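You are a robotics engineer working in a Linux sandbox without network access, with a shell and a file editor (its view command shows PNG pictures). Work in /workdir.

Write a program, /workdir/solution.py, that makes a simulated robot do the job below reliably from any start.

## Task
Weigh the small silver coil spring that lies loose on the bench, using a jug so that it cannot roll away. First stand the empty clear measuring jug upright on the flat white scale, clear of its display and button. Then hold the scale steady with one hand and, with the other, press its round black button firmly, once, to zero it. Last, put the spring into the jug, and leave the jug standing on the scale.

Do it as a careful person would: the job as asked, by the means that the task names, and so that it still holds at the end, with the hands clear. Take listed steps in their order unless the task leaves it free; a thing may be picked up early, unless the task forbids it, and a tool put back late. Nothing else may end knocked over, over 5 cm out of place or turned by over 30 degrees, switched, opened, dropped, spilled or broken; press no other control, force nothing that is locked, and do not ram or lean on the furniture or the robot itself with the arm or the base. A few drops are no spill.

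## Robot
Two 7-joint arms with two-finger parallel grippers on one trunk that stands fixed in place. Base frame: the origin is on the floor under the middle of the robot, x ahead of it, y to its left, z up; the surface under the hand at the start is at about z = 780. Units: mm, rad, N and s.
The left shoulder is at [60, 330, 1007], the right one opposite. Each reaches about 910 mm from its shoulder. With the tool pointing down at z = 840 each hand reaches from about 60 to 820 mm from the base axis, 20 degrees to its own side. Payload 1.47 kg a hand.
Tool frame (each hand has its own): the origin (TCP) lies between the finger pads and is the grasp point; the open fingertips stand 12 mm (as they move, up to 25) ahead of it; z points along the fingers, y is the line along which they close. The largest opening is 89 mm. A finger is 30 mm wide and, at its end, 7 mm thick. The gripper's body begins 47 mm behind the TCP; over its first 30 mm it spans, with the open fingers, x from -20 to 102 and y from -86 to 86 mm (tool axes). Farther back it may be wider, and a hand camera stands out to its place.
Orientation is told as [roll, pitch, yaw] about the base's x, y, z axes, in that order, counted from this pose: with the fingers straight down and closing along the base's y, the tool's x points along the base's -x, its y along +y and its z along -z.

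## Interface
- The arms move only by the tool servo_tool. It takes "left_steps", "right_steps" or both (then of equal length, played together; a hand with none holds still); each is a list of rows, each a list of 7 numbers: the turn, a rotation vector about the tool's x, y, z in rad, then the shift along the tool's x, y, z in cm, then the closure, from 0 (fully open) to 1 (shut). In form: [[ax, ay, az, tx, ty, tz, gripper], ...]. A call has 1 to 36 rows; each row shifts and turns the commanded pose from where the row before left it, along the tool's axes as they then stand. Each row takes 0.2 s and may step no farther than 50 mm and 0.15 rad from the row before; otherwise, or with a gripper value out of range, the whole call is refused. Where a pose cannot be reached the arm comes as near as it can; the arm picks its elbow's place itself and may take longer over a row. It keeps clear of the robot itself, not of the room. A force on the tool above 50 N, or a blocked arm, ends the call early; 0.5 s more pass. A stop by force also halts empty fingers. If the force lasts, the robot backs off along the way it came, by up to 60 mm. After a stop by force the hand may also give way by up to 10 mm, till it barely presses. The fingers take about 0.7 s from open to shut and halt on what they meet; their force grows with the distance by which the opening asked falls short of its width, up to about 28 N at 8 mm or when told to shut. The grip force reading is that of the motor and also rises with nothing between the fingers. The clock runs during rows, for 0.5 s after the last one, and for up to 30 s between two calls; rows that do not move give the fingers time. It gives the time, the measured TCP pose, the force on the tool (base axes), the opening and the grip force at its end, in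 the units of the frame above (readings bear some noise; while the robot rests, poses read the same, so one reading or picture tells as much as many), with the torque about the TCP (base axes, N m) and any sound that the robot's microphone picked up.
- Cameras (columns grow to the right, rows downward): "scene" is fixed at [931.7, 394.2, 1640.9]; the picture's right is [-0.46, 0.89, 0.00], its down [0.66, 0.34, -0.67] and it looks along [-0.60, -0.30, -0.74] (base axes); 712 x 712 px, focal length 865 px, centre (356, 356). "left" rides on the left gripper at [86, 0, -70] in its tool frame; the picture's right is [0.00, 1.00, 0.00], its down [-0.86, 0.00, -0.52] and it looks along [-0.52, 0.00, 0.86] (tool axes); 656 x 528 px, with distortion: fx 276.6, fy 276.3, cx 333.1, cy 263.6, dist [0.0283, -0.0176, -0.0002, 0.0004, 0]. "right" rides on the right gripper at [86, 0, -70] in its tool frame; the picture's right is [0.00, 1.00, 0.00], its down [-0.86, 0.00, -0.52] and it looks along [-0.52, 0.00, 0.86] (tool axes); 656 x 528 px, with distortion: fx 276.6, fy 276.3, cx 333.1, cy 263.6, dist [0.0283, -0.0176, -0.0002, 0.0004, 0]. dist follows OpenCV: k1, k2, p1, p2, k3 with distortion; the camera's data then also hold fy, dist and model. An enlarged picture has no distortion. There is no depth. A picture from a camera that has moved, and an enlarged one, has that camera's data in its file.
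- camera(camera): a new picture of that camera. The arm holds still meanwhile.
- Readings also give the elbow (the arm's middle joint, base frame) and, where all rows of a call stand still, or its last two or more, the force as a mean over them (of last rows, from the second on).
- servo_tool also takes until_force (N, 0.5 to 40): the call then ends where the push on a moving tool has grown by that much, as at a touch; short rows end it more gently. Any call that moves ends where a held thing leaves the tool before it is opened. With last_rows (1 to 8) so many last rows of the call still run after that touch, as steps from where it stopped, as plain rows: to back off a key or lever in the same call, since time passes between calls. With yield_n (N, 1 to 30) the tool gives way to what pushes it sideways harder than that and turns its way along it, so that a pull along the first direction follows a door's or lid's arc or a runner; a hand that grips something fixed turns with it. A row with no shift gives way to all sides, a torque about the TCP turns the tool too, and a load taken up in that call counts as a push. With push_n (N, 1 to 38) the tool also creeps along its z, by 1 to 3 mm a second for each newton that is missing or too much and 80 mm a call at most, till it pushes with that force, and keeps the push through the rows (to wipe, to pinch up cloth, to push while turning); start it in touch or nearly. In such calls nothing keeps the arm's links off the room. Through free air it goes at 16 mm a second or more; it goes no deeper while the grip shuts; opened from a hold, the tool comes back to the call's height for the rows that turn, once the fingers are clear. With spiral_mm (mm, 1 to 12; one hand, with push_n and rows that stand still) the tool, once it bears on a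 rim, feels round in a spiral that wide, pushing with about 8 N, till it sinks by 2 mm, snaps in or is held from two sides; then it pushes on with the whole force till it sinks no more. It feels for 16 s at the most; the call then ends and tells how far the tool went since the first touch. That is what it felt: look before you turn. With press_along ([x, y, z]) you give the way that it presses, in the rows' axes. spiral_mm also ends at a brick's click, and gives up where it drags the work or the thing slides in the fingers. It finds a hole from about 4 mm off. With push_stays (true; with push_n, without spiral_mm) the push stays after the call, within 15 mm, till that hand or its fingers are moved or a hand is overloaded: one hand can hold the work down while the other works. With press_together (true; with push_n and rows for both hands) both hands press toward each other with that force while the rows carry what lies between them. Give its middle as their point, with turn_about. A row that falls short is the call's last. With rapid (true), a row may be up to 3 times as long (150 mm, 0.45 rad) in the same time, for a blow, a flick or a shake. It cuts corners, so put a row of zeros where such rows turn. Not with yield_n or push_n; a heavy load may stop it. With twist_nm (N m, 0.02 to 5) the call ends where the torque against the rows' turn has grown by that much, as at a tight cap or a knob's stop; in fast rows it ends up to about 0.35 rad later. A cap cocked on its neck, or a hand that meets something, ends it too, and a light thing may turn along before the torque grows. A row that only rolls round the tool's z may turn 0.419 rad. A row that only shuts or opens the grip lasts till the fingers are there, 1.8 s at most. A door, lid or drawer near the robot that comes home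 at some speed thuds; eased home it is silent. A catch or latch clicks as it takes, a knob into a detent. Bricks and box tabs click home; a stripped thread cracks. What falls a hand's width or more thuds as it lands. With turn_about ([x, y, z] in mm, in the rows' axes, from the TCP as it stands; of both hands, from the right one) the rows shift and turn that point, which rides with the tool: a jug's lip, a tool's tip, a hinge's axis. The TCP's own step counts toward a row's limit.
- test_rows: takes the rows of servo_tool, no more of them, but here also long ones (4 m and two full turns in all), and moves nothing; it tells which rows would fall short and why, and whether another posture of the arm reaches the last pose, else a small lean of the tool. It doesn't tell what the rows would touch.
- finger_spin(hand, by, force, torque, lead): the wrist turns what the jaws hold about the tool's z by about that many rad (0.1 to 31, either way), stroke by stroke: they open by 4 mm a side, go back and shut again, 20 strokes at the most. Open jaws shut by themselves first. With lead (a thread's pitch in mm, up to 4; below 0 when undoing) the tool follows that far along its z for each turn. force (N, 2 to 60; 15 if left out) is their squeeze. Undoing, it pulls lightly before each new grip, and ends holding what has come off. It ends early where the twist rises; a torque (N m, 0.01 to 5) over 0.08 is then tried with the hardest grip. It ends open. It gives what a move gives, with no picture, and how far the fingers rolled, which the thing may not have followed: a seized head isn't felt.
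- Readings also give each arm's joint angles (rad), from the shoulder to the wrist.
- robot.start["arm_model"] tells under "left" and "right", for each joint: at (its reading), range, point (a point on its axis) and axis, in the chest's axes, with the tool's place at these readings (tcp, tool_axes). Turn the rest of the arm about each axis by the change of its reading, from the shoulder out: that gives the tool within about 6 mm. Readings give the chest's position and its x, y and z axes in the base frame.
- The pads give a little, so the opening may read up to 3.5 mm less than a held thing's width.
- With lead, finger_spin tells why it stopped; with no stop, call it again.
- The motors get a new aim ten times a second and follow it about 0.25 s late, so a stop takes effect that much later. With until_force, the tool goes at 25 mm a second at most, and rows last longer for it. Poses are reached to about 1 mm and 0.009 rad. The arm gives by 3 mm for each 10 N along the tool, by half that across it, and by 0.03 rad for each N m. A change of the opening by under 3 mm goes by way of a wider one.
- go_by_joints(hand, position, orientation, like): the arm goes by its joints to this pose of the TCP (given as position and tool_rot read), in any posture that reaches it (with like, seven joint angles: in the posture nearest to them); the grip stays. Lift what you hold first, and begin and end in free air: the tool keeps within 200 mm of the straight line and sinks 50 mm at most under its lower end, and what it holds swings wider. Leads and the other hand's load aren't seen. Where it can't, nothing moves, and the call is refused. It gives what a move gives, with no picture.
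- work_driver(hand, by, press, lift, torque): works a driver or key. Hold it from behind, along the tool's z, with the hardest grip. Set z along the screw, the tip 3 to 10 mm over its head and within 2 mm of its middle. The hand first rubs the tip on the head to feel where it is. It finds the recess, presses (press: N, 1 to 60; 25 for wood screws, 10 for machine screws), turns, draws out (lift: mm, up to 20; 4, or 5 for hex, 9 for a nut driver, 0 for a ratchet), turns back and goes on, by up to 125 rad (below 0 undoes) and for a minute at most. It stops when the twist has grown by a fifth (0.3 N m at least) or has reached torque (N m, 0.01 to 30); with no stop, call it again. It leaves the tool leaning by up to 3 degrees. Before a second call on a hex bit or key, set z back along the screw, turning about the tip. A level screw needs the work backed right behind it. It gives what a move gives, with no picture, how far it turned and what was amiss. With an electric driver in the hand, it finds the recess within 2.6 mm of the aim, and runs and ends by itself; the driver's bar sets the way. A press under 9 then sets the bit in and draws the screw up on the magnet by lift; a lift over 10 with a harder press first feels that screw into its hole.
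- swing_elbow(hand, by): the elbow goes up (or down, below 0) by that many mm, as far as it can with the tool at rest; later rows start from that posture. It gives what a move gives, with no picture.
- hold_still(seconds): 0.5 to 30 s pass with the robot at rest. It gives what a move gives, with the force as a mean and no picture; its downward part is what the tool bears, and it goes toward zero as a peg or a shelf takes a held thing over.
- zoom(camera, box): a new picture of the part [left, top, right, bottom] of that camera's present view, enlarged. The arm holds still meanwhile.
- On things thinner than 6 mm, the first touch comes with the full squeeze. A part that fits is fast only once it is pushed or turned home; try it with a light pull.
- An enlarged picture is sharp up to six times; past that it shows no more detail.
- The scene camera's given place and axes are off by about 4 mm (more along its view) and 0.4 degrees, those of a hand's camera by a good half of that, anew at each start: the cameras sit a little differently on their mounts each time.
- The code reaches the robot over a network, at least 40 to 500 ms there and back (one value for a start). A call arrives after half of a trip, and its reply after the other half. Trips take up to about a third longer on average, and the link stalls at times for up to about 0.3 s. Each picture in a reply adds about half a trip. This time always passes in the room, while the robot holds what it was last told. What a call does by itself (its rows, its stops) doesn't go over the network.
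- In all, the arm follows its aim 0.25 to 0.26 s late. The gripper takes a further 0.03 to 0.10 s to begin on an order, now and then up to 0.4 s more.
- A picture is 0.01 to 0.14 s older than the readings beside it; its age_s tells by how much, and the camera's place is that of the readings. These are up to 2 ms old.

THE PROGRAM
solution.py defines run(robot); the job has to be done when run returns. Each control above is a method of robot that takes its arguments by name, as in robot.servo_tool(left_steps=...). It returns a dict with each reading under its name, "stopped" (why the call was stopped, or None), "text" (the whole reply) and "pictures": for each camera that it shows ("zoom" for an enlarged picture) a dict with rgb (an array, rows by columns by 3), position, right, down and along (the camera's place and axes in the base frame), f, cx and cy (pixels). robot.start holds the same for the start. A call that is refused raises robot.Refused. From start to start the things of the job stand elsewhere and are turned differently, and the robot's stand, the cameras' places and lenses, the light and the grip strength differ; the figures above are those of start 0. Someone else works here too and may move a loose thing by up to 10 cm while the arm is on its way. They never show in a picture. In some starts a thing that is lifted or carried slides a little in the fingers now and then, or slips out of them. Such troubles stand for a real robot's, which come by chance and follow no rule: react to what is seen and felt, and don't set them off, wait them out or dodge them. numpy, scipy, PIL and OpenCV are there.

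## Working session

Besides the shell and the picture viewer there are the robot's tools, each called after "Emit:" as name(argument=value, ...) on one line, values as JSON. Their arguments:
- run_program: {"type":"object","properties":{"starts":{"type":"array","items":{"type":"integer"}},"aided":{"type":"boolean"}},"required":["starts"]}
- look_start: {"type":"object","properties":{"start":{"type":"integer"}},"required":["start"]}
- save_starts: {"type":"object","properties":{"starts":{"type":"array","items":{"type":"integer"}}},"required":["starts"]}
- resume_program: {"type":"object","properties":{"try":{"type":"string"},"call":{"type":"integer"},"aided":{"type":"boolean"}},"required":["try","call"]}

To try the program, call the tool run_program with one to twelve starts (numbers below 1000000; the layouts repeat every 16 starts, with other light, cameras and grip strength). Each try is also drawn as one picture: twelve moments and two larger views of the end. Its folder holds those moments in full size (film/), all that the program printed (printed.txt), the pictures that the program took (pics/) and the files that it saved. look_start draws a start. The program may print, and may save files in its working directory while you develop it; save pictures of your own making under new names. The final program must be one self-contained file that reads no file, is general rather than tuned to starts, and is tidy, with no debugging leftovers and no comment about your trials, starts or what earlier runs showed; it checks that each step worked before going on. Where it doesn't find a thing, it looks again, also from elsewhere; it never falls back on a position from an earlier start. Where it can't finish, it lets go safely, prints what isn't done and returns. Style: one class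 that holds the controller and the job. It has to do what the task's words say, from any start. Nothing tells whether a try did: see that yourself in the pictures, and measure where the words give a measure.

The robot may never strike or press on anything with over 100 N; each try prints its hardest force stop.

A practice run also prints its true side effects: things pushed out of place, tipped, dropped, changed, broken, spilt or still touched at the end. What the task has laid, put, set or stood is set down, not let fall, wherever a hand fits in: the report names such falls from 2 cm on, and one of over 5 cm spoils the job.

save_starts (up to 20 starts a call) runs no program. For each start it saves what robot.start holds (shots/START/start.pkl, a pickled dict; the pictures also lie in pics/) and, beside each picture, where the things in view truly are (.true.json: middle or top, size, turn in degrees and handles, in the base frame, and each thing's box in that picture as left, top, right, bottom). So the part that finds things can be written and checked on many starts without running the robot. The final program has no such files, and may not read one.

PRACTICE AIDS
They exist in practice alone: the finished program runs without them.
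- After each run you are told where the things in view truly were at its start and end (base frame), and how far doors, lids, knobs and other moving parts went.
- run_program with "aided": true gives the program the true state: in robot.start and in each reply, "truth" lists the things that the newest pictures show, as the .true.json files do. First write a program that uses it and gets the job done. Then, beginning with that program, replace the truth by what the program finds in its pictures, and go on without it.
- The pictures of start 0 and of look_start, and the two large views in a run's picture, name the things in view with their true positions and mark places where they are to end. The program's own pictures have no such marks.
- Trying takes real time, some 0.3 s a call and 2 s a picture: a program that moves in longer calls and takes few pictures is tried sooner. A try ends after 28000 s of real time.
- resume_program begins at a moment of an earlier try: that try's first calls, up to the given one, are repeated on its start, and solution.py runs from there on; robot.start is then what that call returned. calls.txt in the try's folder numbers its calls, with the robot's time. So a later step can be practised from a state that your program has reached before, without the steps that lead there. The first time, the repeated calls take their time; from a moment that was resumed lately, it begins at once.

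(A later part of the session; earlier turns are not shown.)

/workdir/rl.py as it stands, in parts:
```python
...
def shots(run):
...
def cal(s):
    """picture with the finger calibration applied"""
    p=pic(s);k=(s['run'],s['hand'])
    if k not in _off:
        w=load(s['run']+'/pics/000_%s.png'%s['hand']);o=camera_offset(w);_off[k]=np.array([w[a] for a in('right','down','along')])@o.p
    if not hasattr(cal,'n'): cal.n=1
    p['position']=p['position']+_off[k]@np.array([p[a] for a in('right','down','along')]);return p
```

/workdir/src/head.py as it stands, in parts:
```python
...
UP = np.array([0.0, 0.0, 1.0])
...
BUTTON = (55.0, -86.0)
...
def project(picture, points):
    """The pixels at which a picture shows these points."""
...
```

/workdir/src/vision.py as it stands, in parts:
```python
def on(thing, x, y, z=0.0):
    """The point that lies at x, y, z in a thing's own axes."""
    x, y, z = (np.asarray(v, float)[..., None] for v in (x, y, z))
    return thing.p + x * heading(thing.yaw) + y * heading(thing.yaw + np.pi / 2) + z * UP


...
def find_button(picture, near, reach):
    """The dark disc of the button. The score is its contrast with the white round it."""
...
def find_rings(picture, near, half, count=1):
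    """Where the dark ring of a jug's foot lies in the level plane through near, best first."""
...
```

```bash
cd /workdir && cat src/job.py
```

```text
class Job:
    """The controller of both arms, and the job's three steps.

    A step that meets something unforeseen raises RuntimeError; the hands then let go and
    withdraw, and the step starts again from a new look.
    """

    def __init__(self, robot):
        self.robot = robot
        self.state = robot.start
        self.models = {hand: {key: np.array(value, float) for key, value in model.items()}
                       for hand, model in robot.start["arm_model"].items()}
        for model in self.models.values():
            model["chest"] = np.array(robot.start["chest position"], float)
        self.aim = {hand: self.pose(hand) for hand in HANDS}
        self.closure = dict.fromkeys(HANDS, 0.0)
        self.load = dict.fromkeys(HANDS)
        self.mounts = {hand: {key: self.aim[hand].R.T @ robot.start["pictures"][hand][key]
                              for key in ("right", "down", "along")} for hand in HANDS}
        self.offsets = dict.fromkeys(HANDS, np.zeros(3))
        self.clutter = None
        self.scale = None
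        self.jug = None
        self.clicked = False

    # Readings

    def call(self, control, **arguments):
        reply = getattr(self.robot, control)(**arguments)
        if "left_position" in reply:
            self.state = reply
        return reply

    def pose(self, hand):
        axes = Rotation.from_euler("xyz", self.state[hand + "_tool_rot"]).as_matrix() @ TOOL_DOWN
        return Pose(np.array(self.state[hand + "_position"], float), axes)

    def angles(self, hand):
        return np.array(self.state[hand + "_joint angles"], float)

    def force(self, hand):
        return np.array(self.state[hand + "_contact_force"], float)

    def opening(self, hand):
        return float(self.state[hand + "_opening"])

    def look(self, hand, middle=None, half=None):
        """A picture from a hand's camera: the whole view, or enlarged round a point."""
        if middle is None:
            picture = self.call("camera", camera=hand)["pictures"][hand]
        else:
            pose, whole = self.pose(hand), self.robot.start["pictures"][hand]
            view = dict(whole, position=pose.p + pose.R @ CAMERA_AT,
                        **{key: pose.R @ axis for key, axis in self.mounts[hand].items()})
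            pixels = project(view, [middle + half * heading(k * np.pi / 4) for k in range(8)])
            size = np.array(whole["rgb"].shape[1::-1])
            span = size * np.clip((np.ptp(pixels, axis=0) / size).max(), 1 / 6, 1)
            corner = np.clip((pixels.min(0) + pixels.max(0) - span) / 2, 0, size - span)
            box = [int(v) for v in (*corner, *(corner + span))]
            picture = self.call("zoom", camera=hand, box=box)["pictures"]["zoom"]
        picture = dict(picture, position=picture["position"] + self.pose(hand).R @ self.offsets[hand])
        return dict(picture, clear=clear_view(picture, self.pose(hand), self.opening(hand)))

    # Motion

    def twist(self, hand, pose):
        """The wrist's turn from the middle of its range in this pose, and the arm's heading."""
        reach = pose.p - WRIST * pose.R[:, 2] - self.models[hand]["point"][0]
        bearing = np.arctan2(reach[1], reach[0])
        return wrap(split_attitude(pose.R)[0] - bearing - np.pi), bearing

    def line(self, hand, start, goal, pace=45.0, steps=None):
        """Poses on the straight way to goal; a large turn goes the way that the wrist allows."""
        (yaw, lean), (last_yaw, last_lean) = split_attitude(start.R), split_attitude(goal.R)
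        swing = wrap(last_yaw - yaw)
        if abs(swing) > 0.25:
            (twist, bearing), (last_twist, last_bearing) = (self.twist(hand, p) for p in (start, goal))
            wanted = last_twist - twist + last_bearing - bearing
            swing = wanted + wrap(swing - wanted)
        if steps is None:
            angle = np.hypot(swing, np.linalg.norm(last_lean - lean))
            steps = int(max(np.linalg.norm(goal.p - start.p) / pace,
                            angle / min(0.135, pace / 200))) + 1
        share = np.arange(1, steps + 1)[:, None] / steps
        attitudes = turn(lean + share * (last_lean - lean)) @ turn((yaw + share * swing) * UP)
        return list(map(Pose, start.p + share * (goal.p - start.p), attitudes @ TOOL_DOWN))

    def path(self, hand, goals, pace=45.0, steps=None, start=None):
        poses = [start or self.aim[hand]]
        for goal in goals:
            poses += self.line(hand, poses[-1], goal, pace, steps)
        return poses[1:]

    def rows(self, hand, path):
        return [[*map(float, Rotation.from_matrix(a.R.T @ b.R).as_rotvec()),
                 *map(float, a.R.T @ (b.p - a.p) / 10), self.closure[hand]]
                for a, b in zip([self.aim[hand]] + path, path)]

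    def play(self, paths, **options):
        """Play each hand's path, keeping track of the commanded poses. Gives why it stopped."""
        length = max(map(len, paths.values()))
        for first in range(0, length, 36):
            parts = {hand: (path + path[-1:] * (length - len(path)))[first:first + 36]
                     for hand, path in paths.items()}
            reply = self.call("servo_tool", **options,
                              **{hand + "_steps": self.rows(hand, part) for hand, part in parts.items()})
            for hand, part in parts.items():
                self.aim[hand] = self.commanded(hand, part, reply["stopped"])
            if reply["stopped"]:
                return reply["stopped"]
        return None

    def commanded(self, hand, path, stopped):
        """The pose from which the next rows will start."""
        now = self.pose(hand)
        if not stopped and np.linalg.norm(self.force(hand)) > 4:
            return path[-1]
        axes = min((p.R for p in [self.aim[hand]] + path), key=lambda R: abs(R - now.R).max()) \
            if stopped else path[-1].R
        if abs(axes - now.R).max() > 0.025 or "now the measured" in (stopped or ""):
            return now
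        settled = not stopped and np.linalg.norm(now.p - path[-1].p) < 2.5
        return Pose(path[-1].p if settled else now.p, axes)

    def move(self, routes, pace=45.0):
        """Take each hand through its goals, in free air."""
        paths = {hand: self.path(hand, goals, pace) + goals[-1:] for hand, goals in routes.items()}
        stopped = self.play(paths)
        if stopped:
            raise RuntimeError("a move was cut short: " + stopped)
        for hand, goals in routes.items():
            now = self.pose(hand)
            if np.linalg.norm(now.p - goals[-1].p) > 15 or abs(now.R - goals[-1].R).max() > 0.1:
                raise RuntimeError(f"the {hand} hand did not get where it was sent")

    def feel(self, hand, goal, force, pace=4.0):
        """Go slowly toward goal. Tells whether the hand met something on the way."""
        stopped = self.play({hand: self.path(hand, [goal], pace)}, until_force=force)
        if stopped and "as much as was asked" not in stopped:
            raise RuntimeError("a move was cut short: " + stopped)
        return bool(stopped)

    def set_opening(self, hand, opening):
        """Set the opening with which the hand's next move goes."""
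        self.closure[hand] = float(np.clip(1 - opening / FULL_OPENING, 0, 1))

    def grip(self, hand, opening):
        self.set_opening(hand, opening)
        self.call("servo_tool", **{hand + "_steps": [[0.0] * 6 + [self.closure[hand]]]})

    def lookout(self, hand, side, x=420.0):
        return overhead((x, side if hand == "left" else -side), 480)

    def swing(self, hand, goal):
        """Rise to the travel height and go to a pose up there, ending with the elbow up."""
        if self.aim[hand].p[2] < TRAVEL_HEIGHT - 5:
            self.move({hand: [aloft(self.aim[hand])]})
        angles = self.postures(hand, [[goal]])[0][0, -1]
        if abs(angles - self.angles(hand)).max() > 0.3:
            turns = Rotation.from_matrix(goal.R @ TOOL_DOWN).as_euler("xyz")
            try:
                stopped = self.call("go_by_joints", hand=hand, position=goal.p.tolist(),
                                    orientation=turns.tolist(), like=angles.tolist())["stopped"]
            except self.robot.Refused:
                stopped = None
            self.aim[hand] = self.commanded(hand, [goal], stopped)
            if stopped:
                raise RuntimeError("a move was cut short: " + stopped)
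        self.move({hand: [goal]})

    def travel(self, hand, goal):
        """Bring a hand to a pose from above, with the other one out of its way."""
        other = HANDS[hand == "left"]
        rest = self.lookout(other, 450)
        if np.linalg.norm(self.aim[other].p - rest.p) > 10:
            self.swing(other, rest)
        self.swing(hand, aloft(goal))
        if goal.p[2] < TRAVEL_HEIGHT:
            self.move({hand: [goal]})

    def spread(self, side, x=420.0):
        """Bring both hands to their lookouts, first the one that is farther across."""
        across = self.aim["left"].p[1] + self.aim["right"].p[1]
        for hand in HANDS if across < 0 else HANDS[::-1]:
            self.set_opening(hand, FULL_OPENING)
            self.swing(hand, self.lookout(hand, side, x))

    # Planning

    def postures(self, hand, routes):
        """Joint angles along routes of equally many goals, each begun with the elbow up.

        Also gives how far the tool would stay off each route.
        """
        model, seeds = self.models[hand], []
        for route in routes:
            twist, bearing = self.twist(hand, route[0])
            seeds.append([bearing * np.sign(model["axis"][0][2]), 0.3, 0.0, 1.4, 0.0, np.pi - 1.7,
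                          np.clip(twist, -3, 3) * np.sign(model["axis"][6][2])])
        starts = map(Pose, *arm_frames(model, np.array(seeds))[:2])
        paths = [self.path(hand, route, steps=7, start=start) for route, start in zip(routes, starts)]
        places, attitudes = (np.array([[pose[k] for pose in path] for path in paths]) for k in (0, 1))
        trace, miss = follow(model, seeds, places, attitudes)
        return trace[:, 6:], miss[:, 6:].max(1)

    def strain(self, hand, routes):
        """How hard each route is on the arm, and the joint angles at its goals."""
        trace, miss = self.postures(hand, routes)
        low, high = self.models[hand]["range"].T
        cost = (shortfall(np.minimum(trace - low, high - trace).min((1, 2)), 0.06, 0.4)
                + shortfall(-miss, -6, -1) + np.maximum(1 - trace[..., 5].min(1) / 0.3, 0)
                + 0.02 * abs(np.diff(trace, axis=1)).sum((1, 2))
                + 0.02 * abs(trace[:, 0] - self.angles(hand)).sum(1))
        return cost, trace[:, ::7]

    def clutter_cost(self, points):
        """The cost of bringing these points (routes by points by 3) near the clutter."""
        cells = np.rint((points[..., :2] - MAP_MIDDLE[:2] + MAP_HALF) / MAP_GRAIN).astype(int)
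        cells = np.clip(cells, 0, np.array(self.clutter[0].shape) - 1)
        large, small = (distance[cells[..., 0], cells[..., 1]] for distance in self.clutter)
        height = points[..., 2] - BENCH
        near_large = np.maximum(70 - large, 0) / 35 * np.interp(height, (80, 180), (1.0, 0.6))
        near_small = np.maximum(12 - np.hypot(small, np.maximum(height - 18, 0)), 0) / 6
        return near_large.max(1) ** 2 + near_small.max(1) ** 2

    def swept(self, poses, opening):
        """The hand's points in each row of poses."""
        points = hand_points(opening)
        return np.array([np.concatenate([pose.p + points @ pose.R.T for pose in row]) for row in poses])

    def choose(self, options, what):
        """The cheapest of the (cost, hand, route, ...) options."""
        best = min(options, key=lambda option: option[0], default=(np.inf,))
        if not np.isfinite(best[0]):
            raise RuntimeError("there is no free way to " + what)
        return best[1:]

    def touch_options(self, hand, poses, costs, jug, handle):
        """Rate ways of setting the shut fingertips down beside the jug, coming along the fingers."""
        routes = [[aloft(backed(pose, 150)), backed(pose, 150), pose] for pose in poses]
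        points = self.swept([[route[0]] + [backed(route[2], d) for d in (0, 50, 100, 150)]
                             for route in routes], 0.0)
        costs = costs + shortfall(jug_gap(jug, points, handle).min(1), 7, 28) + self.clutter_cost(points)
        free = [k for k in np.argsort(costs)[:120] if np.isfinite(costs[k])]
        if not free:
            raise RuntimeError("the jug leaves no room for the hands")
        strain, angles = self.strain(hand, [routes[k] for k in free])
        best = np.argsort(costs[free] + strain)[:60]
        return ((costs[free] + strain)[best], [routes[free[k]] for k in best],
                [arm_balls(self.models[hand], angles[best, k]) for k in range(3)])

    def plan_zeroing(self, jug, handle=True):
        """Which hand holds the scale, and the routes of the holding and of the pressing hand.

        The holding fingertips lie across the top's edge, where a push is not weighed.
        """
        scale, holds, presses = self.scale, [], []
        for x, y, outward in HOLDS:
            for aside in np.radians((-36, -18, 0, 18, 36)):
                toward = scale.yaw + outward + aside
                for lean in np.radians((14, 21, 28, 35)):
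                    for yaw in (0, np.pi):
                        axes = attitude(toward + yaw, lean, toward)
                        holds.append((Pose(on(scale, x, y) - TIP * axes[:, 2], axes),
                                      0.5 * lean + 0.3 * abs(aside) + 0.3 * (y < 0)))
        button = on(scale, *BUTTON, BUTTON_TOP - SCALE_TOP)
        outward = np.arctan2(*(button - jug.p)[1::-1])
        for toward in outward + np.radians(np.arange(-75, 76, 15)):
            for lean in np.radians((0, 8, 15, 22)):
                for yaw in np.arange(4) * np.pi / 2:
                    presses.append((touching(button, attitude(toward + yaw, lean, toward)), 1.5 * lean))
        options = []
        for holder, presser in (HANDS, HANDS[::-1]):
            (hold_costs, hold_routes, hold_balls), (press_costs, press_routes, press_balls) = (
                self.touch_options(hand, [way[0] for way in ways], np.array([way[1] for way in ways]),
                                   jug, handle) for hand, ways in ((holder, holds), (presser, presses)))
            gap = np.min([arm_gap(hold_balls[2], balls) for balls in press_balls], axis=0)
            total = hold_costs[:, None] + press_costs + 2 * shortfall(gap, 10, 70)
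            i, j = np.unravel_index(total.argmin(), total.shape)
            options.append((total[i, j], holder, hold_routes[i], press_routes[j]))
        return self.choose(options, "hold the scale and press its button")

    def wall_grasp(self, jug, angle, flip):
        """The grasp on the jug's wall, at this angle from its handle."""
        toward = jug.yaw + angle
        return Pose(jug.p + WALL_RADIUS * heading(toward) + WALL_HEIGHT * UP,
< truncated lines 289-408 >
...ing; one that was known counts for more."""
        jug = find_handle(picture, ring, self.scale)
        known = self.jug and apart(self.jug.p, ring.p) < 20 and abs(wrap(self.jug.yaw - jug.yaw)) < 0.3
        return jug._replace(score=jug.score + HANDLE_LEAD) if known else jug

    def inspect_jug(self, near):
        """Measure a jug that stands near this point, and its handle, from above."""
        hand, seen = self.nearer_hand(near), []
        for height, shift in ((400, 0), (440, 0), (360, 25), (400, -25)):
            self.look_down(near + (shift, shift, 0), height, hand)
            picture = self.look(hand, near, 190)
            ring = self.see_ring(picture, near, 110)
            if ring is None:
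                return None
            if apart(ring.p, near) < 35:
                seen.append(self.see_handle(picture, ring))
                if seen[-1].score > HANDLE_LEAD:
                    break
            near = ring.p
        return max(seen, key=lambda jug: jug.score, default=None)

    def locate(self):
        """Find the scale and the jug anew."""
        for pictures in self.surveys():
            scales = [(apart(scale.p, picture["position"]), scale) for picture in pictures
                      for scale in [find_scale(picture, WORK_MIDDLE, WORK_HALF)] if scale]
            if not scales:
                continue
            self.scale = min(scales, key=lambda pair: pair[0])[1]
            rings = [ring for picture in pictures for level in (BENCH, SCALE_TOP)
                     for ring in find_rings(picture, WORK_MIDDLE + (level + 1 - BENCH) * UP, WORK_HALF)]
            ring = max(rings, key=lambda ring: ring.score)
            jug = self.inspect_jug(ring.p) if ring.score > RING_TRACE else None
            if jug:
                self.jug = jug
                return
        raise RuntimeError("the scale and a standing jug were not both found")

    def inspect_scale(self, hand=None):
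        """Measure the scale and the jug on it from above; gives the hand that looked."""
        hand = self.look_down(on(self.scale, *PAN), 400, hand)
        picture = self.look(hand, self.scale.p, 230)
        ring = self.see_scale(picture) and self.see_ring(picture, on(self.scale, *PAN), 110)
        if not ring:
            raise RuntimeError("the scale with the jug on it is not where it was")
        jug = self.see_handle(picture, ring)
        self.jug = jug if jug.score > HANDLE_LEAD else ring._replace(yaw=self.jug.yaw)
        return hand

    def jug_stands_right(self):
        """Whether the jug's foot is on the pan, with its handle clear of display and button."""
        foot = within(self.scale, self.jug.p)
        handle = within(self.scale, on(self.jug, 100, 0))
        return abs(foot[2]) < 1 and apart(foot, PAN) < 16 and handle[1] > -45

    def read_display(self):
        """The number of signs on the display; it looks from elsewhere if light or jug hide them."""
        display = on(self.scale, *DISPLAY)
        for x, y in ((0, -110), (70, -150), (-70, -150)):
            hand = self.look_down(on(self.scale, x, y), 380)
            picture = self.look(hand, self.scale.p, 170)
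            signs = self.see_scale(picture) and count_signs(self.look(hand, display, 50), self.scale)
            if signs:
                return signs
        return None

    def see_spring(self, hand, near, half):
        """The spring near this point, from an enlarged picture, or None."""
        return find_spring(self.look(hand, near, half + 30), near, half, self.scale)

    def locate_spring(self):
        """Find the spring on the bench or on the scale."""
        for pictures in self.surveys():
            spots = []
            for hand, picture in zip(HANDS, pictures):
                for spot in spring_spots(picture, WORK_MIDDLE + SPRING_WIDTH / 2 * UP, WORK_HALF, 25):
                    off = apart(spot.p, picture["position"])
                    if scale_gap(self.scale, spot.p) > 12 and self.clutter_cost(spot.p[None, None])[0] < 2:
                        spots.append((spot.score - off / 3e4, hand, spot.p))
            tried = []
            for _, hand, near in sorted(spots, key=lambda spot: -spot[0]):
                if len(tried) < 6 and all(apart(near, other) > 25 for other in tried):
                    tried.append(near)
                    spring = self.see_spring(hand, near, 30)
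                    if spring:
                        return spring
        raise RuntimeError("the spring was not found")

    # The job

    def place_jug(self):
        """Stand the jug on the scale's pan."""
        self.locate()
        if self.jug_stands_right():
            return
        hand, target, angle, flip = self.plan_carry()
        turned = target.yaw - self.scale.yaw
        self.set_opening(hand, JUG_OPENING)
        self.travel(hand, self.carry_route(self.jug, target, angle, flip)[0])
        self.check_jug(hand, 18)
        above, take, lifted, over = self.carry_route(self.jug, target, angle, flip)
        self.move({hand: [raised(take, 52)]}, pace=15)
        if self.feel(hand, take, 3.0, pace=5):
            raise RuntimeError("a finger met the jug's rim")
        self.check_jug(hand, 8)
        self.grip(hand, 0)
        if not 1.5 < self.opening(hand) < 14:
            raise RuntimeError("the fingers did not take the jug's wall")
        self.load[hand] = "jug"
        self.move({hand: [lifted]}, pace=10)
        for _ in range(4):
            self.move({hand: [over]}, pace=22)
            self.check_load(hand)
            if not any(self.see_scale(self.look(eye)) for eye in (hand, HANDS[hand == "left"])):
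                raise RuntimeError("the scale is out of sight")
            target = Thing(on(self.scale, *PAN), self.scale.yaw + turned, 0.0)
            last, over = over, self.carry_route(self.jug, target, angle, flip)[3]
            if apart(last.p, over.p) < 10:
                break
        self.move({hand: [over]}, pace=10)
        self.set_down(hand)
        self.jug = target
        self.inspect_scale(hand)
        if not self.jug_stands_right():
            raise RuntimeError("the jug does not stand right on the pan")

    def check_jug(self, hand, tolerance):
        """Make sure that the jug still stands where it did, and refine its place."""
        rings = find_rings(self.look(hand, self.jug.p, 85), self.jug.p + UP, 30)
        if not rings or rings[0].score < RING_TRACE or apart(rings[0].p, self.jug.p) > tolerance:
            raise RuntimeError("the jug is no longer where it was")
        self.jug = self.jug._replace(p=rings[0].p - UP)

    def check_scale(self, hand, tolerance):
        """Make sure that the scale still stands where it did, and refine its place."""
        before = self.scale
        if not self.see_scale(self.look(hand)):
            self.check_jug(hand, tolerance + 4)
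        elif apart(before.p, self.scale.p) > tolerance or abs(wrap(before.yaw - self.scale.yaw)) > 0.08:
            raise RuntimeError("the scale is no longer where it was")

    def check_load(self, hand):
        if self.opening(hand) < 1.5:
            raise RuntimeError(f"the {self.load[hand]} slipped out of the fingers")

    def set_down(self, hand):
        """Lower what the hand holds until it is borne, let go, and rise."""
        height = WALL_HEIGHT if self.load[hand] == "jug" else TIP
        self.feel(hand, raised(self.aim[hand], BENCH + height - 8 - self.aim[hand].p[2]), 2.5)
        self.grip(hand, JUG_OPENING)
        self.load[hand] = None
        self.move({hand: [backed(self.aim[hand], 60)]}, pace=15)

    def zero_scale(self):
        """Hold the scale by its border with one hand, and press its button once with the other."""
        if not self.clicked:
            holder, hold, press = self.plan_zeroing(self.jug)
            presser = HANDS[holder == "left"]
            self.set_opening(holder, 0)
            self.set_opening(presser, 0)
            self.hold_scale(holder, hold)
            self.press_button(presser, press, holder)
            for hand, route in ((presser, press), (holder, hold)):
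                self.move({hand: [backed(self.aim[hand], 140), route[0]]}, pace=25)
        signs = self.read_display()
        if signs != 2 and (signs or not self.clicked):
            raise RuntimeError("the display does not show zero")

    def hold_scale(self, hand, route):
        """Set the fingertips on the scale's edge and bear down on it."""
        planned = self.scale
        self.travel(hand, route[0])
        self.check_scale(hand, 18)
        for goal in (route[1], backed(route[2], 90)):
            self.move({hand: [goal]}, pace=20)
            self.check_scale(hand, 14)
        touch = Pose(on(self.scale, *within(planned, route[2].p)), route[2].R)
        self.move({hand: [raised(touch, 17)]}, pace=12)
        met = self.feel(hand, raised(touch, -8), 3.0)
        if not met or self.pose(hand).p[2] > touch.p[2] + 11:
            raise RuntimeError("the holding hand did not meet the scale's edge")
        self.bear_down(hand)

    def bear_down(self, hand):
        """Push straight down until the hand bears on the scale with about HOLD_FORCE."""
        for _ in range(5):
            missing = HOLD_FORCE - self.force(hand)[2]
            if missing < 2.5:
                return
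            goal = raised(self.aim[hand], -min(missing / 4, 2.5))
            self.play({hand: [goal] * 3})
            self.aim[hand] = goal
        raise RuntimeError("the holding hand finds no firm support")

    def press_button(self, hand, route, holder):
        """One stroke: down till the button is home and the arm gives a little, and back up."""
        self.swing(hand, route[0])
        self.move({hand: [route[1], backed(route[2], 30)]}, pace=20)
        expected = on(self.scale, *BUTTON, BUTTON_TOP - SCALE_TOP)
        button = find_button(self.look(hand, expected, 45), expected, 18)
        if button.score < 0.2:
            raise RuntimeError("the button is not where it was")
        touch = touching(button.p, route[2].R)
        self.move({hand: [raised(touch, 9)]}, pace=10)
        self.bear_down(holder)
        start, home = self.aim[hand], raised(touch, -PRESS_DEPTH)
        stroke = self.path(hand, [home], pace=3) + [home] * 3
        stopped = self.play({hand: stroke + self.path(hand, [start], pace=6, start=home)})
        self.clicked = "click" in self.state["text"]
        if stopped:
            raise RuntimeError("the press was cut short: " + stopped)

    def put_spring(self):
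        """Take the spring and let go of it as deep in the jug as the hand reaches."""
        hand = self.pick_spring(self.locate_spring())
        axes = self.plan_drop(hand)
        for _ in range(3):
            self.travel(hand, aloft(self.inside_jug(axes)))
            self.check_load(hand)
            picture = self.look(hand)
            ring = self.see_ring(picture, self.jug.p, 110)
            if ring is None:
                raise RuntimeError("the jug is out of sight")
            moved, self.jug = apart(ring.p, self.jug.p), self.jug._replace(p=ring.p)
            if moved < 8:
                break
        inside = self.inside_jug(axes)
        self.move({hand: [aloft(inside), raised(inside, 25)]}, pace=15)
        if self.feel(hand, inside, 2.0):
            self.move({hand: [raised(self.aim[hand], 4)]})
        self.check_load(hand)
        self.grip(hand, SPRING_WIDTH + 10)
        self.load[hand] = None
        self.move({hand: [aloft(inside)]}, pace=20)
        if not self.spring_in_jug(hand):
            raise RuntimeError("the spring is not in the jug")

    def pick_spring(self, spring):
        """Grasp the spring and lift it; gives the hand that holds it."""
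        hand, flip, lean = self.plan_pick(spring)
        self.set_opening(hand, SPRING_OPENING)
        self.travel(hand, aloft(backed(self.spring_grasp(spring, flip, lean), 90)))
        for distance in (90, 35):
            seen = self.see_spring(hand, spring.p, 25)
            if seen is None or apart(seen.p, spring.p) > 16:
                raise RuntimeError("the spring is no longer where it was")
            spring = seen._replace(yaw=spring.yaw + wrap(2 * (seen.yaw - spring.yaw)) / 2)
            grasp = self.spring_grasp(spring, flip, lean)
            self.move({hand: [backed(grasp, distance)]}, pace=25)
        if self.feel(hand, grasp, 3.0):
            if self.pose(hand).p[2] > grasp.p[2] + 5:
                raise RuntimeError("a finger met something beside the spring")
            self.move({hand: [raised(self.aim[hand], 1.5)]})
        self.grip(hand, 0)
        if not SPRING_WIDTH - 8 < self.opening(hand) < SPRING_LENGTH + 4:
            raise RuntimeError("the fingers did not take the spring")
        self.load[hand] = "spring"
        self.move({hand: [backed(grasp, 90)]}, pace=20)
        self.check_load(hand)
        return hand

    def spring_in_jug(self, hand=None):
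        """Look into the jug, and at the display if the coil does not show."""
        hand = self.inspect_scale(hand)
        spring = self.see_spring(hand, self.jug.p + (SPRING_WIDTH / 2 + 4) * UP, 36)
        return spring is not None and apart(spring.p, self.jug.p) < JUG_FOOT - 6

    def withdraw(self):
        """Set down what is held, and take both hands up and away."""
        for hand in HANDS:
            if self.load[hand] and self.opening(hand) > 1.5:
                self.set_down(hand)
            self.load[hand] = None
            if self.aim[hand].p[2] < TRAVEL_HEIGHT - 5:
                if self.closure[hand] > 0.9 and self.opening(hand) > 1.5:
                    self.grip(hand, JUG_OPENING)
                clear = backed(self.aim[hand], min(140, TRAVEL_HEIGHT - self.aim[hand].p[2]))
                self.move({hand: [clear, aloft(clear)]}, pace=20)

    def attempt(self, step, tries):
        """Do a step, starting it again after a setback. Tells whether it is done."""
        for count in range(tries):
            try:
                if count:
                    self.withdraw()
                    if step != self.place_jug:
                        self.place_jug()
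                step()
                return True
            except (RuntimeError, self.robot.Refused) as setback:
                print(f"{step.__name__}: {setback}")
        return False

    def run(self):
        steps = [(self.place_jug, 8, "the jug is not on the scale"),
                 (self.zero_scale, 4, "the scale is not zeroed"),
                 (self.put_spring, 8, "the spring is not in the jug")]
        while steps and self.attempt(*steps[0][:2]):
            steps.pop(0)
        try:
            self.withdraw()
            self.spread(330)
        except (RuntimeError, self.robot.Refused) as setback:
            print(f"withdrawing: {setback}")
        print("Not done: " + "; ".join(step[2] for step in steps) if steps else "Done.")


def run(robot):
    Job(robot).run()
```

```bash
cd /workdir && sed -n 284,412p src/job.py; cat src/dev.py; cat rl.py; cat t8.py; cat lg.sh
```

```text
    def wall_grasp(self, jug, angle, flip):
        """The grasp on the jug's wall, at this angle from its handle."""
        toward = jug.yaw + angle
        return Pose(jug.p + WALL_RADIUS * heading(toward) + WALL_HEIGHT * UP,
                    attitude(toward + flip * np.pi / 2, WALL_SLOPE, toward))

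    def carry_route(self, jug, target, angle, flip):
        """The poses above the jug, at it, lifted, and over its new place."""
        take, put = self.wall_grasp(jug, angle, flip), self.wall_grasp(target, angle, flip)
        height = max(BENCH + CARRY_HEIGHT, jug.p[2] + 15)
        return [raised(take, 75), take, raised(take, height - jug.p[2]),
                raised(put, height - target.p[2])]

    def plan_carry(self):
        """The hand, the grasp and the handle's heading that leave most room for the zeroing."""
        pan = Thing(on(self.scale, *PAN), 0.0, 0.0)
        _, hold, press = self.plan_zeroing(pan, handle=False)
        hands = self.swept([[backed(route[2], d) for route in (hold, press) for d in (0, 50, 100, 150)]], 0.0)
        choices, costs = [], []
        for turned in np.radians(np.arange(0, 181, 15)):
            target = pan._replace(yaw=self.scale.yaw + turned)
            room = 12 * shortfall(jug_gap(target, hands).min(), -60, 40)
            for angle in np.radians((-115, -90, -65, 65, 90, 115)):
                for flip in (-1, 1):
                    choices.append((target, angle, flip))
                    costs.append(room + 0.1 * abs(abs(angle) - np.pi / 2))
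        routes = [self.carry_route(self.jug, *choice) for choice in choices]
        options = []
        for hand in HANDS:
            carries = [self.line(hand, route[2], route[3], steps=6) for route in routes]
            hold_on = [within_tool(route[1], on(self.jug, [100, -73, 0, 0], [0, 0, 60, -60], 80))
                       for route in routes]
            points = np.array([np.concatenate([pose.p + held @ pose.R.T for pose in carry])
                               for carry, held in zip(carries, hold_on)])
            swing = np.array([abs(self.twist(hand, route[3])[0] - self.twist(hand, route[2])[0])
                              for route in routes])
            total = (np.array(costs) + self.strain(hand, routes)[0] + 0.15 * swing + self.clutter_cost(points)
                     + self.clutter_cost(self.swept([route[1:2] for route in routes], JUG_OPENING)))
            options.append((total.min(), hand, *choices[total.argmin()]))
        return self.choose(options, "carry the jug to the scale")

    def spring_grasp(self, spring, flip, lean):
        """The grasp across the spring, the hand leaning along it, the tips just above its bed."""
        axes = attitude(spring.yaw + flip * np.pi, lean, spring.yaw)
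        depth = max(SPRING_WIDTH / 2 - 1.5 - 15 * abs(np.sin(lean)), 3.0)
        return Pose(spring.p - depth * UP - (TIP + 1) * axes[:, 2], axes)

    def plan_pick(self, spring):
        """The hand and the grasp for the spring."""
        choices = [(flip, lean) for flip in (0, 1) for lean in np.radians((0, -12, 12, -25, 25, -35, 35))]
        grasps = [self.spring_grasp(spring, *choice) for choice in choices]
        routes = [[aloft(backed(grasp, 90)), backed(grasp, 90), grasp] for grasp in grasps]
        points = self.swept([[*route, backed(route[2], 45), raised(route[1], 60)] for route in routes],
                            SPRING_OPENING)
        costs = (np.array([2 * abs(lean) for _, lean in choices]) + self.clutter_cost(points)
                 + shortfall(jug_gap(self.jug, points).min(1), 4, 25))
        if spring.p[2] < SCALE_TOP:
            costs += shortfall(scale_gap(self.scale, points).min(1), -8, 8)
        options = []
        for hand in HANDS:
            total = costs + self.strain(hand, routes)[0] + apart(spring.p, self.lookout(hand, 330).p) / 600
            options.append((total.min(), hand, *choices[total.argmin()]))
        return self.choose(options, "grasp the spring")

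    def plan_drop(self, hand):
        """The tool's axes for reaching into the jug."""
        attitudes = [attitude(yaw) for yaw in np.arange(12) * np.pi / 6]
        routes = [[aloft(inside), inside] for inside in map(self.inside_jug, attitudes)]
        costs = self.strain(hand, routes)[0] + self.clutter_cost(self.swept(routes, SPRING_WIDTH))
        return self.choose(list(zip(costs, attitudes)), "reach into the jug")[0]

    def inside_jug(self, axes):
        """The lowest pose in the jug's mouth: the fingers' links are wider than it."""
        return Pose(self.jug.p + (JUG_HEIGHT - 31) * UP, axes)

    # Finding things

    def nearer_hand(self, point):
        return "left" if point[1] > 0 else "right"

    def calibrate(self):
        """Correct each hand camera's place by its view of the fingertips."""
        for hand in HANDS:
            offset = camera_offset(self.robot.start["pictures"][hand])
            if offset.score < FINGER_MATCH:
                self.look_down(self.lookout(hand, 330, 640).p, 340, hand)
                offset = camera_offset(self.look(hand))
            if offset.score > FINGER_MATCH:
                self.offsets[hand] = self.pose(hand).R.T @ offset.p

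    def surveys(self):
        """Pictures of the bench, from ever new places."""
        for side, x in ((260, 420), (500, 420), (160, 540), (380, 560)):
            self.spread(side, x)
            pictures = [self.look(hand) for hand in HANDS]
            if side == 260:
                self.clutter = map_clutter(pictures)
            yield pictures

    def look_down(self, point, height, hand=None):
        """Bring a camera over a point; gives its hand."""
        hand = hand or self.nearer_hand(point)
        self.set_opening(hand, FULL_OPENING)
        self.travel(hand, overhead((point[0] - 20, point[1]), height))
        return hand

    def see_scale(self, picture):
        """Update the scale's place from a picture; tells whether it showed the scale."""
        scale = find_scale(picture, self.scale.p, 150) or track_scale(picture, self.scale)
        self.scale = scale or self.scale
        return scale is not None

    def see_ring(self, picture, near, half):
        """The foot of a jug that stands near this point, on the scale or on the bench, or None."""
        found = []
        for level in (SCALE_TOP, BENCH):
            for ring in find_rings(picture, np.array([near[0], near[1], level + 1]), half):
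                on_scale = (abs(within(self.scale, ring.p)[:2]) < SCALE_HALF).all()
                if ring.score > RING_MATCH and on_scale == (level == SCALE_TOP):
                    found.append(ring._replace(p=ring.p - UP))
        return max(found, key=lambda ring: ring.score, default=None)

    def see_handle(self, picture, ring):
        """The jug on this ring with its handle's heading; one that was known counts for more."""
        jug = find_handle(picture, ring, self.scale)
        known = self.jug and apart(self.jug.p, ring.p) < 20 and abs(wrap(self.jug.yaw - jug.yaw)) < 0.3
        return jug._replace(score=jug.score + HANDLE_LEAD) if known else jug



import time as _t, pickle as _pk, traceback as _tb, inspect as _in
np.set_printoptions(suppress=True, precision=2, linewidth=200)
_LOG=open('log.txt','w',buffering=1); _PICS=[]
def _log(*a): print(*a,file=_LOG)
def _short(v):
    if isinstance(v,Thing): return 'T(%s %.0f s%.2f)'%(np.round(v.p,1),np.degrees(v.yaw),v.score)
    if isinstance(v,Pose):
        y,l=split_attitude(v.R); return 'P(%s y%.0f l%.0f@%.0f)'%(np.round(v.p),np.degrees(y),np.degrees(np.linalg.norm(l)),np.degrees(np.arctan2(l[1],l[0]))-90)
    if isinstance(v,dict): return 'pic' if 'rgb' in v else '{'+' '.join(k+':'+_short(x) for k,x in v.items())+'}'
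    if isinstance(v,(list,tuple)): return '['+' '.join(map(_short,v))+']'
    if isinstance(v,float): return '%.2f'%v
    return str(v).replace('\n','')
def _wrapf(name):
    f=globals()[name]
    def g(*a,**k):
        r=f(*a,**k); _log('     ',name,_short(r)); return r
    globals()[name]=g
for _n in ['find_scale','track_scale','find_rings','find_handle','find_spring','count_signs']: _wrapf(_n)
def _wrapm(name):
    f=getattr(Job,name)
    def g(self,*a,**k):
        t=_t.process_time()
        try: r=f(self,*a,**k)
        except Exception as e:
            _log('!!',name,repr(e)[:200]); raise
        _log('  ',name,_short(a)[:330],'->',_short(r),'%.1fs'%(_t.process_time()-t)); return r
    g.__name__=name; setattr(Job,name,g)
for _n in ['plan_zeroing','plan_carry','plan_pick','move','feel','hold_scale','place_jug','zero_scale','put_spring','read_display']: _wrapm(_n)
_call=Job.call
def _c(self,control,**k):
    try: r=_call(self,control,**k)
    except Exception as e:
        self.n=getattr(self,'n',0)+1; _log('#%d t- REFUSED'%self.n,control,str(e)[:300]); raise
    self.n=getattr(self,'n',0)+1
    hs=[h for h in HANDS if h+'_steps' in k or k.get('hand')==h]
    extra=[l for l in r['text'].split('\n') if not l.startswith(('left','right','chest','time'))]
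    _log('#%d t%s %s'%(self.n,r.get('time'),control),k.get('camera',''),*['%s %s F%s o%s'%(h,r.get(h+'_position'),r.get(h+'_contact_force'),r.get(h+'_opening')) for h in hs],*([] if not hs else extra),*([np.array(r[hs[0]+'_joint angles']),np.array(k['like'])] if 'like' in k else []))
    if r.get('truth') and control in('camera','zoom'):
        _log('      truth',*['%s %s y%s t%s;'%(t['name'][-7:],t['centre'],t.get('yaw'),t.get('tilt')) for t in r['truth'] if t['name'] in('measuring jug','parts scale','coil spring')])
    return r
Job.call=_c
_choose=Job.choose
def _ch(self,options,what):
    _log('   costs',what,np.round(sorted(o[0] for o in options)[:3],2)); return _choose(self,options,what)
Job.choose=_ch
_init=Job.__init__
def _i(self,robot):
    if 'left' not in robot.start.get('pictures',{}) or 'right' not in robot.start['pictures'] or robot.start.get('time'):
        class W:
            def __getattr__(s,k): return getattr(robot,k)
        w=W(); st=dict(robot.start)
        if 'left_position' not in st: st.update(robot.hold_still(seconds=0.5))
        st['pictures']={h:robot.camera(camera=h)['pictures'][h] for h in HANDS}
        w.start=st; _init(self,w)
        for h in HANDS:
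            o=self.opening(h); self.closure[h]=1.0 if st[h+'_grip_force']>8 else 1-o/89
        return
    _init(self,robot)
Job.__init__=_i
"""pictures of logged runs with the truth beside them"""
import re,glob
exec(open('src/head.py').read()+open('src/vision.py').read())
from util import load,bgr,mont,rect
np.set_printoptions(suppress=True,precision=1,linewidth=200)
def prep(p,op=89):
    d,a,r=p['down'],p['along'],p['right']
    return p
def shots(run):
    fs=[f for f in sorted(glob.glob(run+'/pics/*.png')) if '/000_' not in f];k=-1;out=[];T={};op={'left':89,'right':89}
    for l in open(run+'/log.txt'):
        for m in re.finditer(r'(left|right) \[[^\]]*\] F\[[^\]]*\] o(\S+)',l): op[m.group(1)]=float(m.group(2))
        m=re.match(r'#(\d+) t\S+ (camera|zoom) (\w+)',l)
        if m: k+=1;out.append(dict(n=int(m.group(1)),file=fs[k],hand=m.group(3),op=op.get(m.group(3)),lines=[],T=dict(T),run=run))
        elif l.startswith('      truth'):
            for m in re.finditer(r'(jug|scale|spring) \[(.*?)\] y(\S+) t(\d+)',l):
                p=np.array(eval(m.group(2)));y=np.radians(float(m.group(3)))
                if m.group(1)=='jug':p=p-13.5*heading(y)-72*UP
                if m.group(1)=='scale':p=p+9*UP
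                T[m.group(1)]=Thing(p,y,float(m.group(4)))
            out[-1]['T']=dict(T)
        elif l.startswith('      ') and out: out[-1]['lines'].append(l.strip())
    return out
def pic(s):
    p=load(s['file']);w=load(s['run']+'/pics/000_%s.png'%s['hand'])
    if 'zoom' in s['file']:
        p['clear']=np.ones(p['rgb'].shape[:2],np.uint8);p['dist']=None
    else:
        d,a,r=p['down'],p['along'],p['right'];c,n=np.cos(CAMERA_PITCH),np.sin(CAMERA_PITCH)
        R=np.stack([-c*d-n*a,r,-n*d+c*a],1);p['clear']=clear_view(p,Pose(p['position']-R@CAMERA_AT,R),s['op'])
    return p
def said(s,name):
    for l in s['lines']:
        m=re.match(name+r' \[?T\(\[(.*?)\] (\S+) s(\S+?)\)',l)
        if m: return Thing(np.array([float(v) for v in m.group(1).split()]),np.radians(float(m.group(2))),float(m.group(3)))
_off={}
def cal(s):
    """picture with the finger calibration applied"""
    p=pic(s);k=(s['run'],s['hand'])
    if k not in _off:
        w=load(s['run']+'/pics/000_%s.png'%s['hand']);o=camera_offset(w);_off[k]=np.array([w[a] for a in('right','down','along')])@o.p
    if not hasattr(cal,'n'): cal.n=1
    p['position']=p['position']+_off[k]@np.array([p[a] for a in('right','down','along')]);return p
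exec(open('rl.py').read())
import json
print(json.load(open('runs/015_start1/pics/'+sorted(f for f in __import__('os').listdir('runs/015_start1/pics') if 'zoom.json' in f)[1])))
for run in sorted(glob.glob('runs/01[015]_start*')):
    o=[];S=shots(run);lv=[];E=[];seen=set()
    for s in S:
        b=[l for l in s['lines'] if l.startswith('find_button')]
        if len(b)==1:
            tr=on(s['T']['scale'],*BUTTON);t=find_button(cal(s),tr,15);o.append('btn %s s%.2f'%((t.p-tr)[:2],t.score))
        if len(s['lines'])==1 and said(s,'find_rings') and said(s,'find_rings').score>.3 and len(lv)<3 and apart(said(s,'find_rings').p,s['T']['jug'].p)<15:
            p=cal(s);j=s['T']['jug'];zs=np.arange(-10,11,1)
            sc=np.array([find_rings(p,j.p+z*UP,12)[0].score for z in zs]);w=np.maximum(sc-0.8*sc.max(),0);lv.append('dz %.1f (%.2f)'%((w*zs).sum()/w.sum(),sc[10]))
        if any(l.startswith('find_scale') for l in s['lines']):
            p=cal(s);key=tuple(np.round(p['position']/15))
            if key in seen: continue
            seen.add(key);tr=s['T']['scale'];t=find_scale(p,tr.p+[5,3,0],150) or track_scale(p,tr._replace(p=tr.p+[3,2,0]))
            E.append('%.0f'%apart(t.p,tr.p) if t else '-')
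    print(run[5:],*lv,*o,' scale',*E)
#!/bin/bash
# lg.sh run start [from] : compact log
grep -v "^   move\|^   feel" /workdir/runs/$1_start$2/log.txt | awk -v f=${3:-0} '/^#/{n=substr($1,2)+0} n>=f' | cut -c1-${4:-230}
```

```bash
cd /workdir && ls; ls runs* tries* 2>/dev/null | head -50
```

```text
base.py
build.sh
final.py
hold.py
lg.sh
m.png
mont.py
pic.py
pics
rl.py
runs
shots
solution.py
src
src_v1
start0
t1.py
t10.py
t11.py
t12.py
t2.py
t3.py
t4.py
t5.py
t6.py
t7.py
t8.py
t9.py
tv.py
util.py
runs:
002_start0
003_start0
004_start0
005_start0
006_start0
007_start1
007_start2
007_start3
007_start4
007_start5
007_start6
007_start7
007_start8
008_start10
008_start11
008_start12
008_start13
008_start14
008_start15
008_start16
008_start9
009_start0
010_start0
011_start1
011_start2
011_start3
011_start4
011_start5
011_start6
011_start7
011_start8
012_start1
013_start1
014_start2
015_start1
015_start2
```

```bash
cd /workdir && cat util.py && cat > t13.py <<'E'
exec(open('rl.py').read())
run='runs/011_start1'
for s in shots(run):
    b=[l for l in s['lines'] if l.startswith('find_button')]
    if len(b)==1:
        print(s['n'],s['file'],s['hand'],s['op'],b,s['T']['scale'])
        p=cal(s); tr=on(s['T']['scale'],*BUTTON); t=find_button(p,tr,15)
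        im=np.ascontiguousarray(p['rgb'][...,::-1])
        for q,c in((tr+3*UP,(0,255,0)),(t.p,(0,0,255))):
            cv2.circle(im,tuple(int(v) for v in project(p,q)),5,c,2)
        cv2.imwrite('m.png',im)
E
python3 t13.py
```

```text
import json,cv2,numpy as np,glob,pickle
from base import proj
from mont import mont
def load(f):
    p=json.load(open(f.replace('.png','.json')))
    p={k:(np.array(v) if isinstance(v,list) else v) for k,v in p.items()}
    p['rgb']=cv2.imread(f)[...,::-1].copy();return p
def rect(pic,c,z,half,res,yaw=0):
    g=np.arange(-half,half+res/2,res);U,V=np.meshgrid(g,-g);a=np.radians(yaw)
    P=np.stack([c[0]+U*np.cos(a)-V*np.sin(a),c[1]+U*np.sin(a)+V*np.cos(a),0*U+z],-1)
    uv=proj(pic,P).astype(np.float32)
    return cv2.remap(pic['rgb'],uv[...,0],uv[...,1],cv2.INTER_CUBIC)
def grid(im,res,step=10):
    im=im.copy();n=im.shape[0]//2
    for k in range(-30,31):
        d=int(round(k*step/res))
        if abs(d)<=n:
            L=8 if k%5==0 else 3
            cv2.line(im,(n+d,n-L),(n+d,n+L),(255,0,0),1);cv2.line(im,(n-L,n+d),(n+L,n+d),(255,0,0),1)
    return im
def bgr(i):return np.ascontiguousarray(i[...,::-1])
def data():
    out={}
    for f in glob.glob('runs/00[78]_start*/data.pkl'):
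        out[int(f.split('start')[1].split('/')[0])]=pickle.load(open(f,'rb'))
    return dict(sorted(out.items()))
def ortho(pic,x0,x1,y0,y1,z,res):
    X,Y=np.meshgrid(np.arange(x0,x1,res),np.arange(y0,y1,res),indexing='ij')
    uv=proj(pic,np.stack([X,Y,0*X+z],-1)).astype(np.float32)
    return cv2.remap(pic['rgb'],uv[...,0],uv[...,1],cv2.INTER_CUBIC)
51 runs/011_start1/pics/064_zoom.png left 0.0 ['find_button T([423.7 153.4 801. ] 0 s0.60)'] Thing(p=array([500.,  85., 798.]), yaw=np.float64(-2.8099800957108707), score=0.0)
```

View /workdir/m.png

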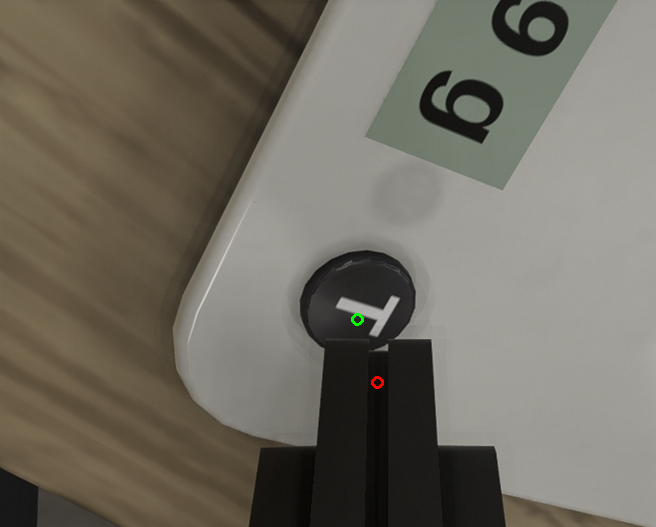

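```bash
cd /workdir && cat > t14.py <<'E'
exec(open('rl.py').read())
import time
for run in sorted(glob.glob('runs/01[015]_start*')):
    o=[]
    for s in shots(run):
        r=[l for l in s['lines'] if l.startswith('find_rings')]
        if not r or len(o)>=5 or 'jug' not in s['T']: continue
        p=cal(s);j=s['T']['jug'];px=project(p,j.p)
        if not (60<px[0]<600 and 60<px[1]<470): continue
        Rs=np.arange(38.5,42,0.25);sc=[]
        for R in Rs:
            JUG_RING=R;f=find_rings(p,j.p,10);sc.append(f[0].score if f else 0)
        sc=np.array(sc);w=np.maximum(sc-0.85*sc.max(),0)
        o.append('%.1f(%.2f|%.2f d%.0f)'%((w*Rs).sum()/max(w.sum(),1e-9),sc.max(),sc[6],p['position'][2]-j.p[2]))
    print(run[5:],*o)
E
python3 t14.py
```

```text
010_start0 40.4(1.00|0.97 d393) 40.2(0.98|0.96 d272) 40.1(0.99|0.98 d191) 40.6(0.98|0.84 d377) 40.5(0.84|0.75 d112)
011_start1 40.5(0.99|0.92 d405) 39.6(0.80|0.80 d275) 40.3(0.99|0.97 d405) 40.2(1.00|0.99 d275) 40.1(0.88|0.87 d200)
011_start2 40.4(0.97|0.90 d398) 40.3(0.97|0.93 d266) 40.2(0.76|0.73 d196) 40.6(1.00|0.94 d380) 40.2(0.99|0.98 d466)
011_start3 40.0(0.83|0.83 d484) 40.5(1.00|0.93 d401) 40.4(0.93|0.87 d273) 40.4(0.93|0.88 d195) 40.6(1.00|0.92 d384)
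011_start4 40.4(1.00|0.98 d399) 39.1(0.92|0.82 d396) 39.1(0.90|0.77 d269) 39.2(0.86|0.78 d196) 40.5(0.99|0.87 d379)
011_start5 39.9(0.91|0.91 d397) 39.8(0.85|0.84 d268) 39.6(0.93|0.93 d400) 39.5(0.88|0.86 d267) 39.6(0.81|0.81 d193)
011_start6 40.4(1.00|0.97 d398) 40.2(0.96|0.92 d265) 40.2(0.94|0.92 d192) 40.4(1.00|0.96 d379) 40.3(1.00|1.00 d292)
011_start7 40.3(0.98|0.94 d397) 40.2(0.99|0.98 d270) 40.1(0.99|0.98 d194) 40.5(1.00|0.95 d380) 40.5(0.99|0.93 d293)
011_start8 39.9(0.92|0.92 d400) 39.3(0.93|0.92 d266) 39.4(0.92|0.92 d398) 39.4(0.88|0.86 d268) 39.4(0.82|0.81 d193)
015_start1 40.5(1.00|0.95 d405) 40.3(0.99|0.96 d274) 40.3(0.99|0.96 d405) 40.0(0.94|0.94 d275) 40.1(0.85|0.84 d200)
015_start2 40.4(0.95|0.86 d398) 40.3(0.93|0.90 d268) 40.2(0.75|0.72 d194) 40.5(0.99|0.87 d380) 40.2(0.92|0.92 d196)
```

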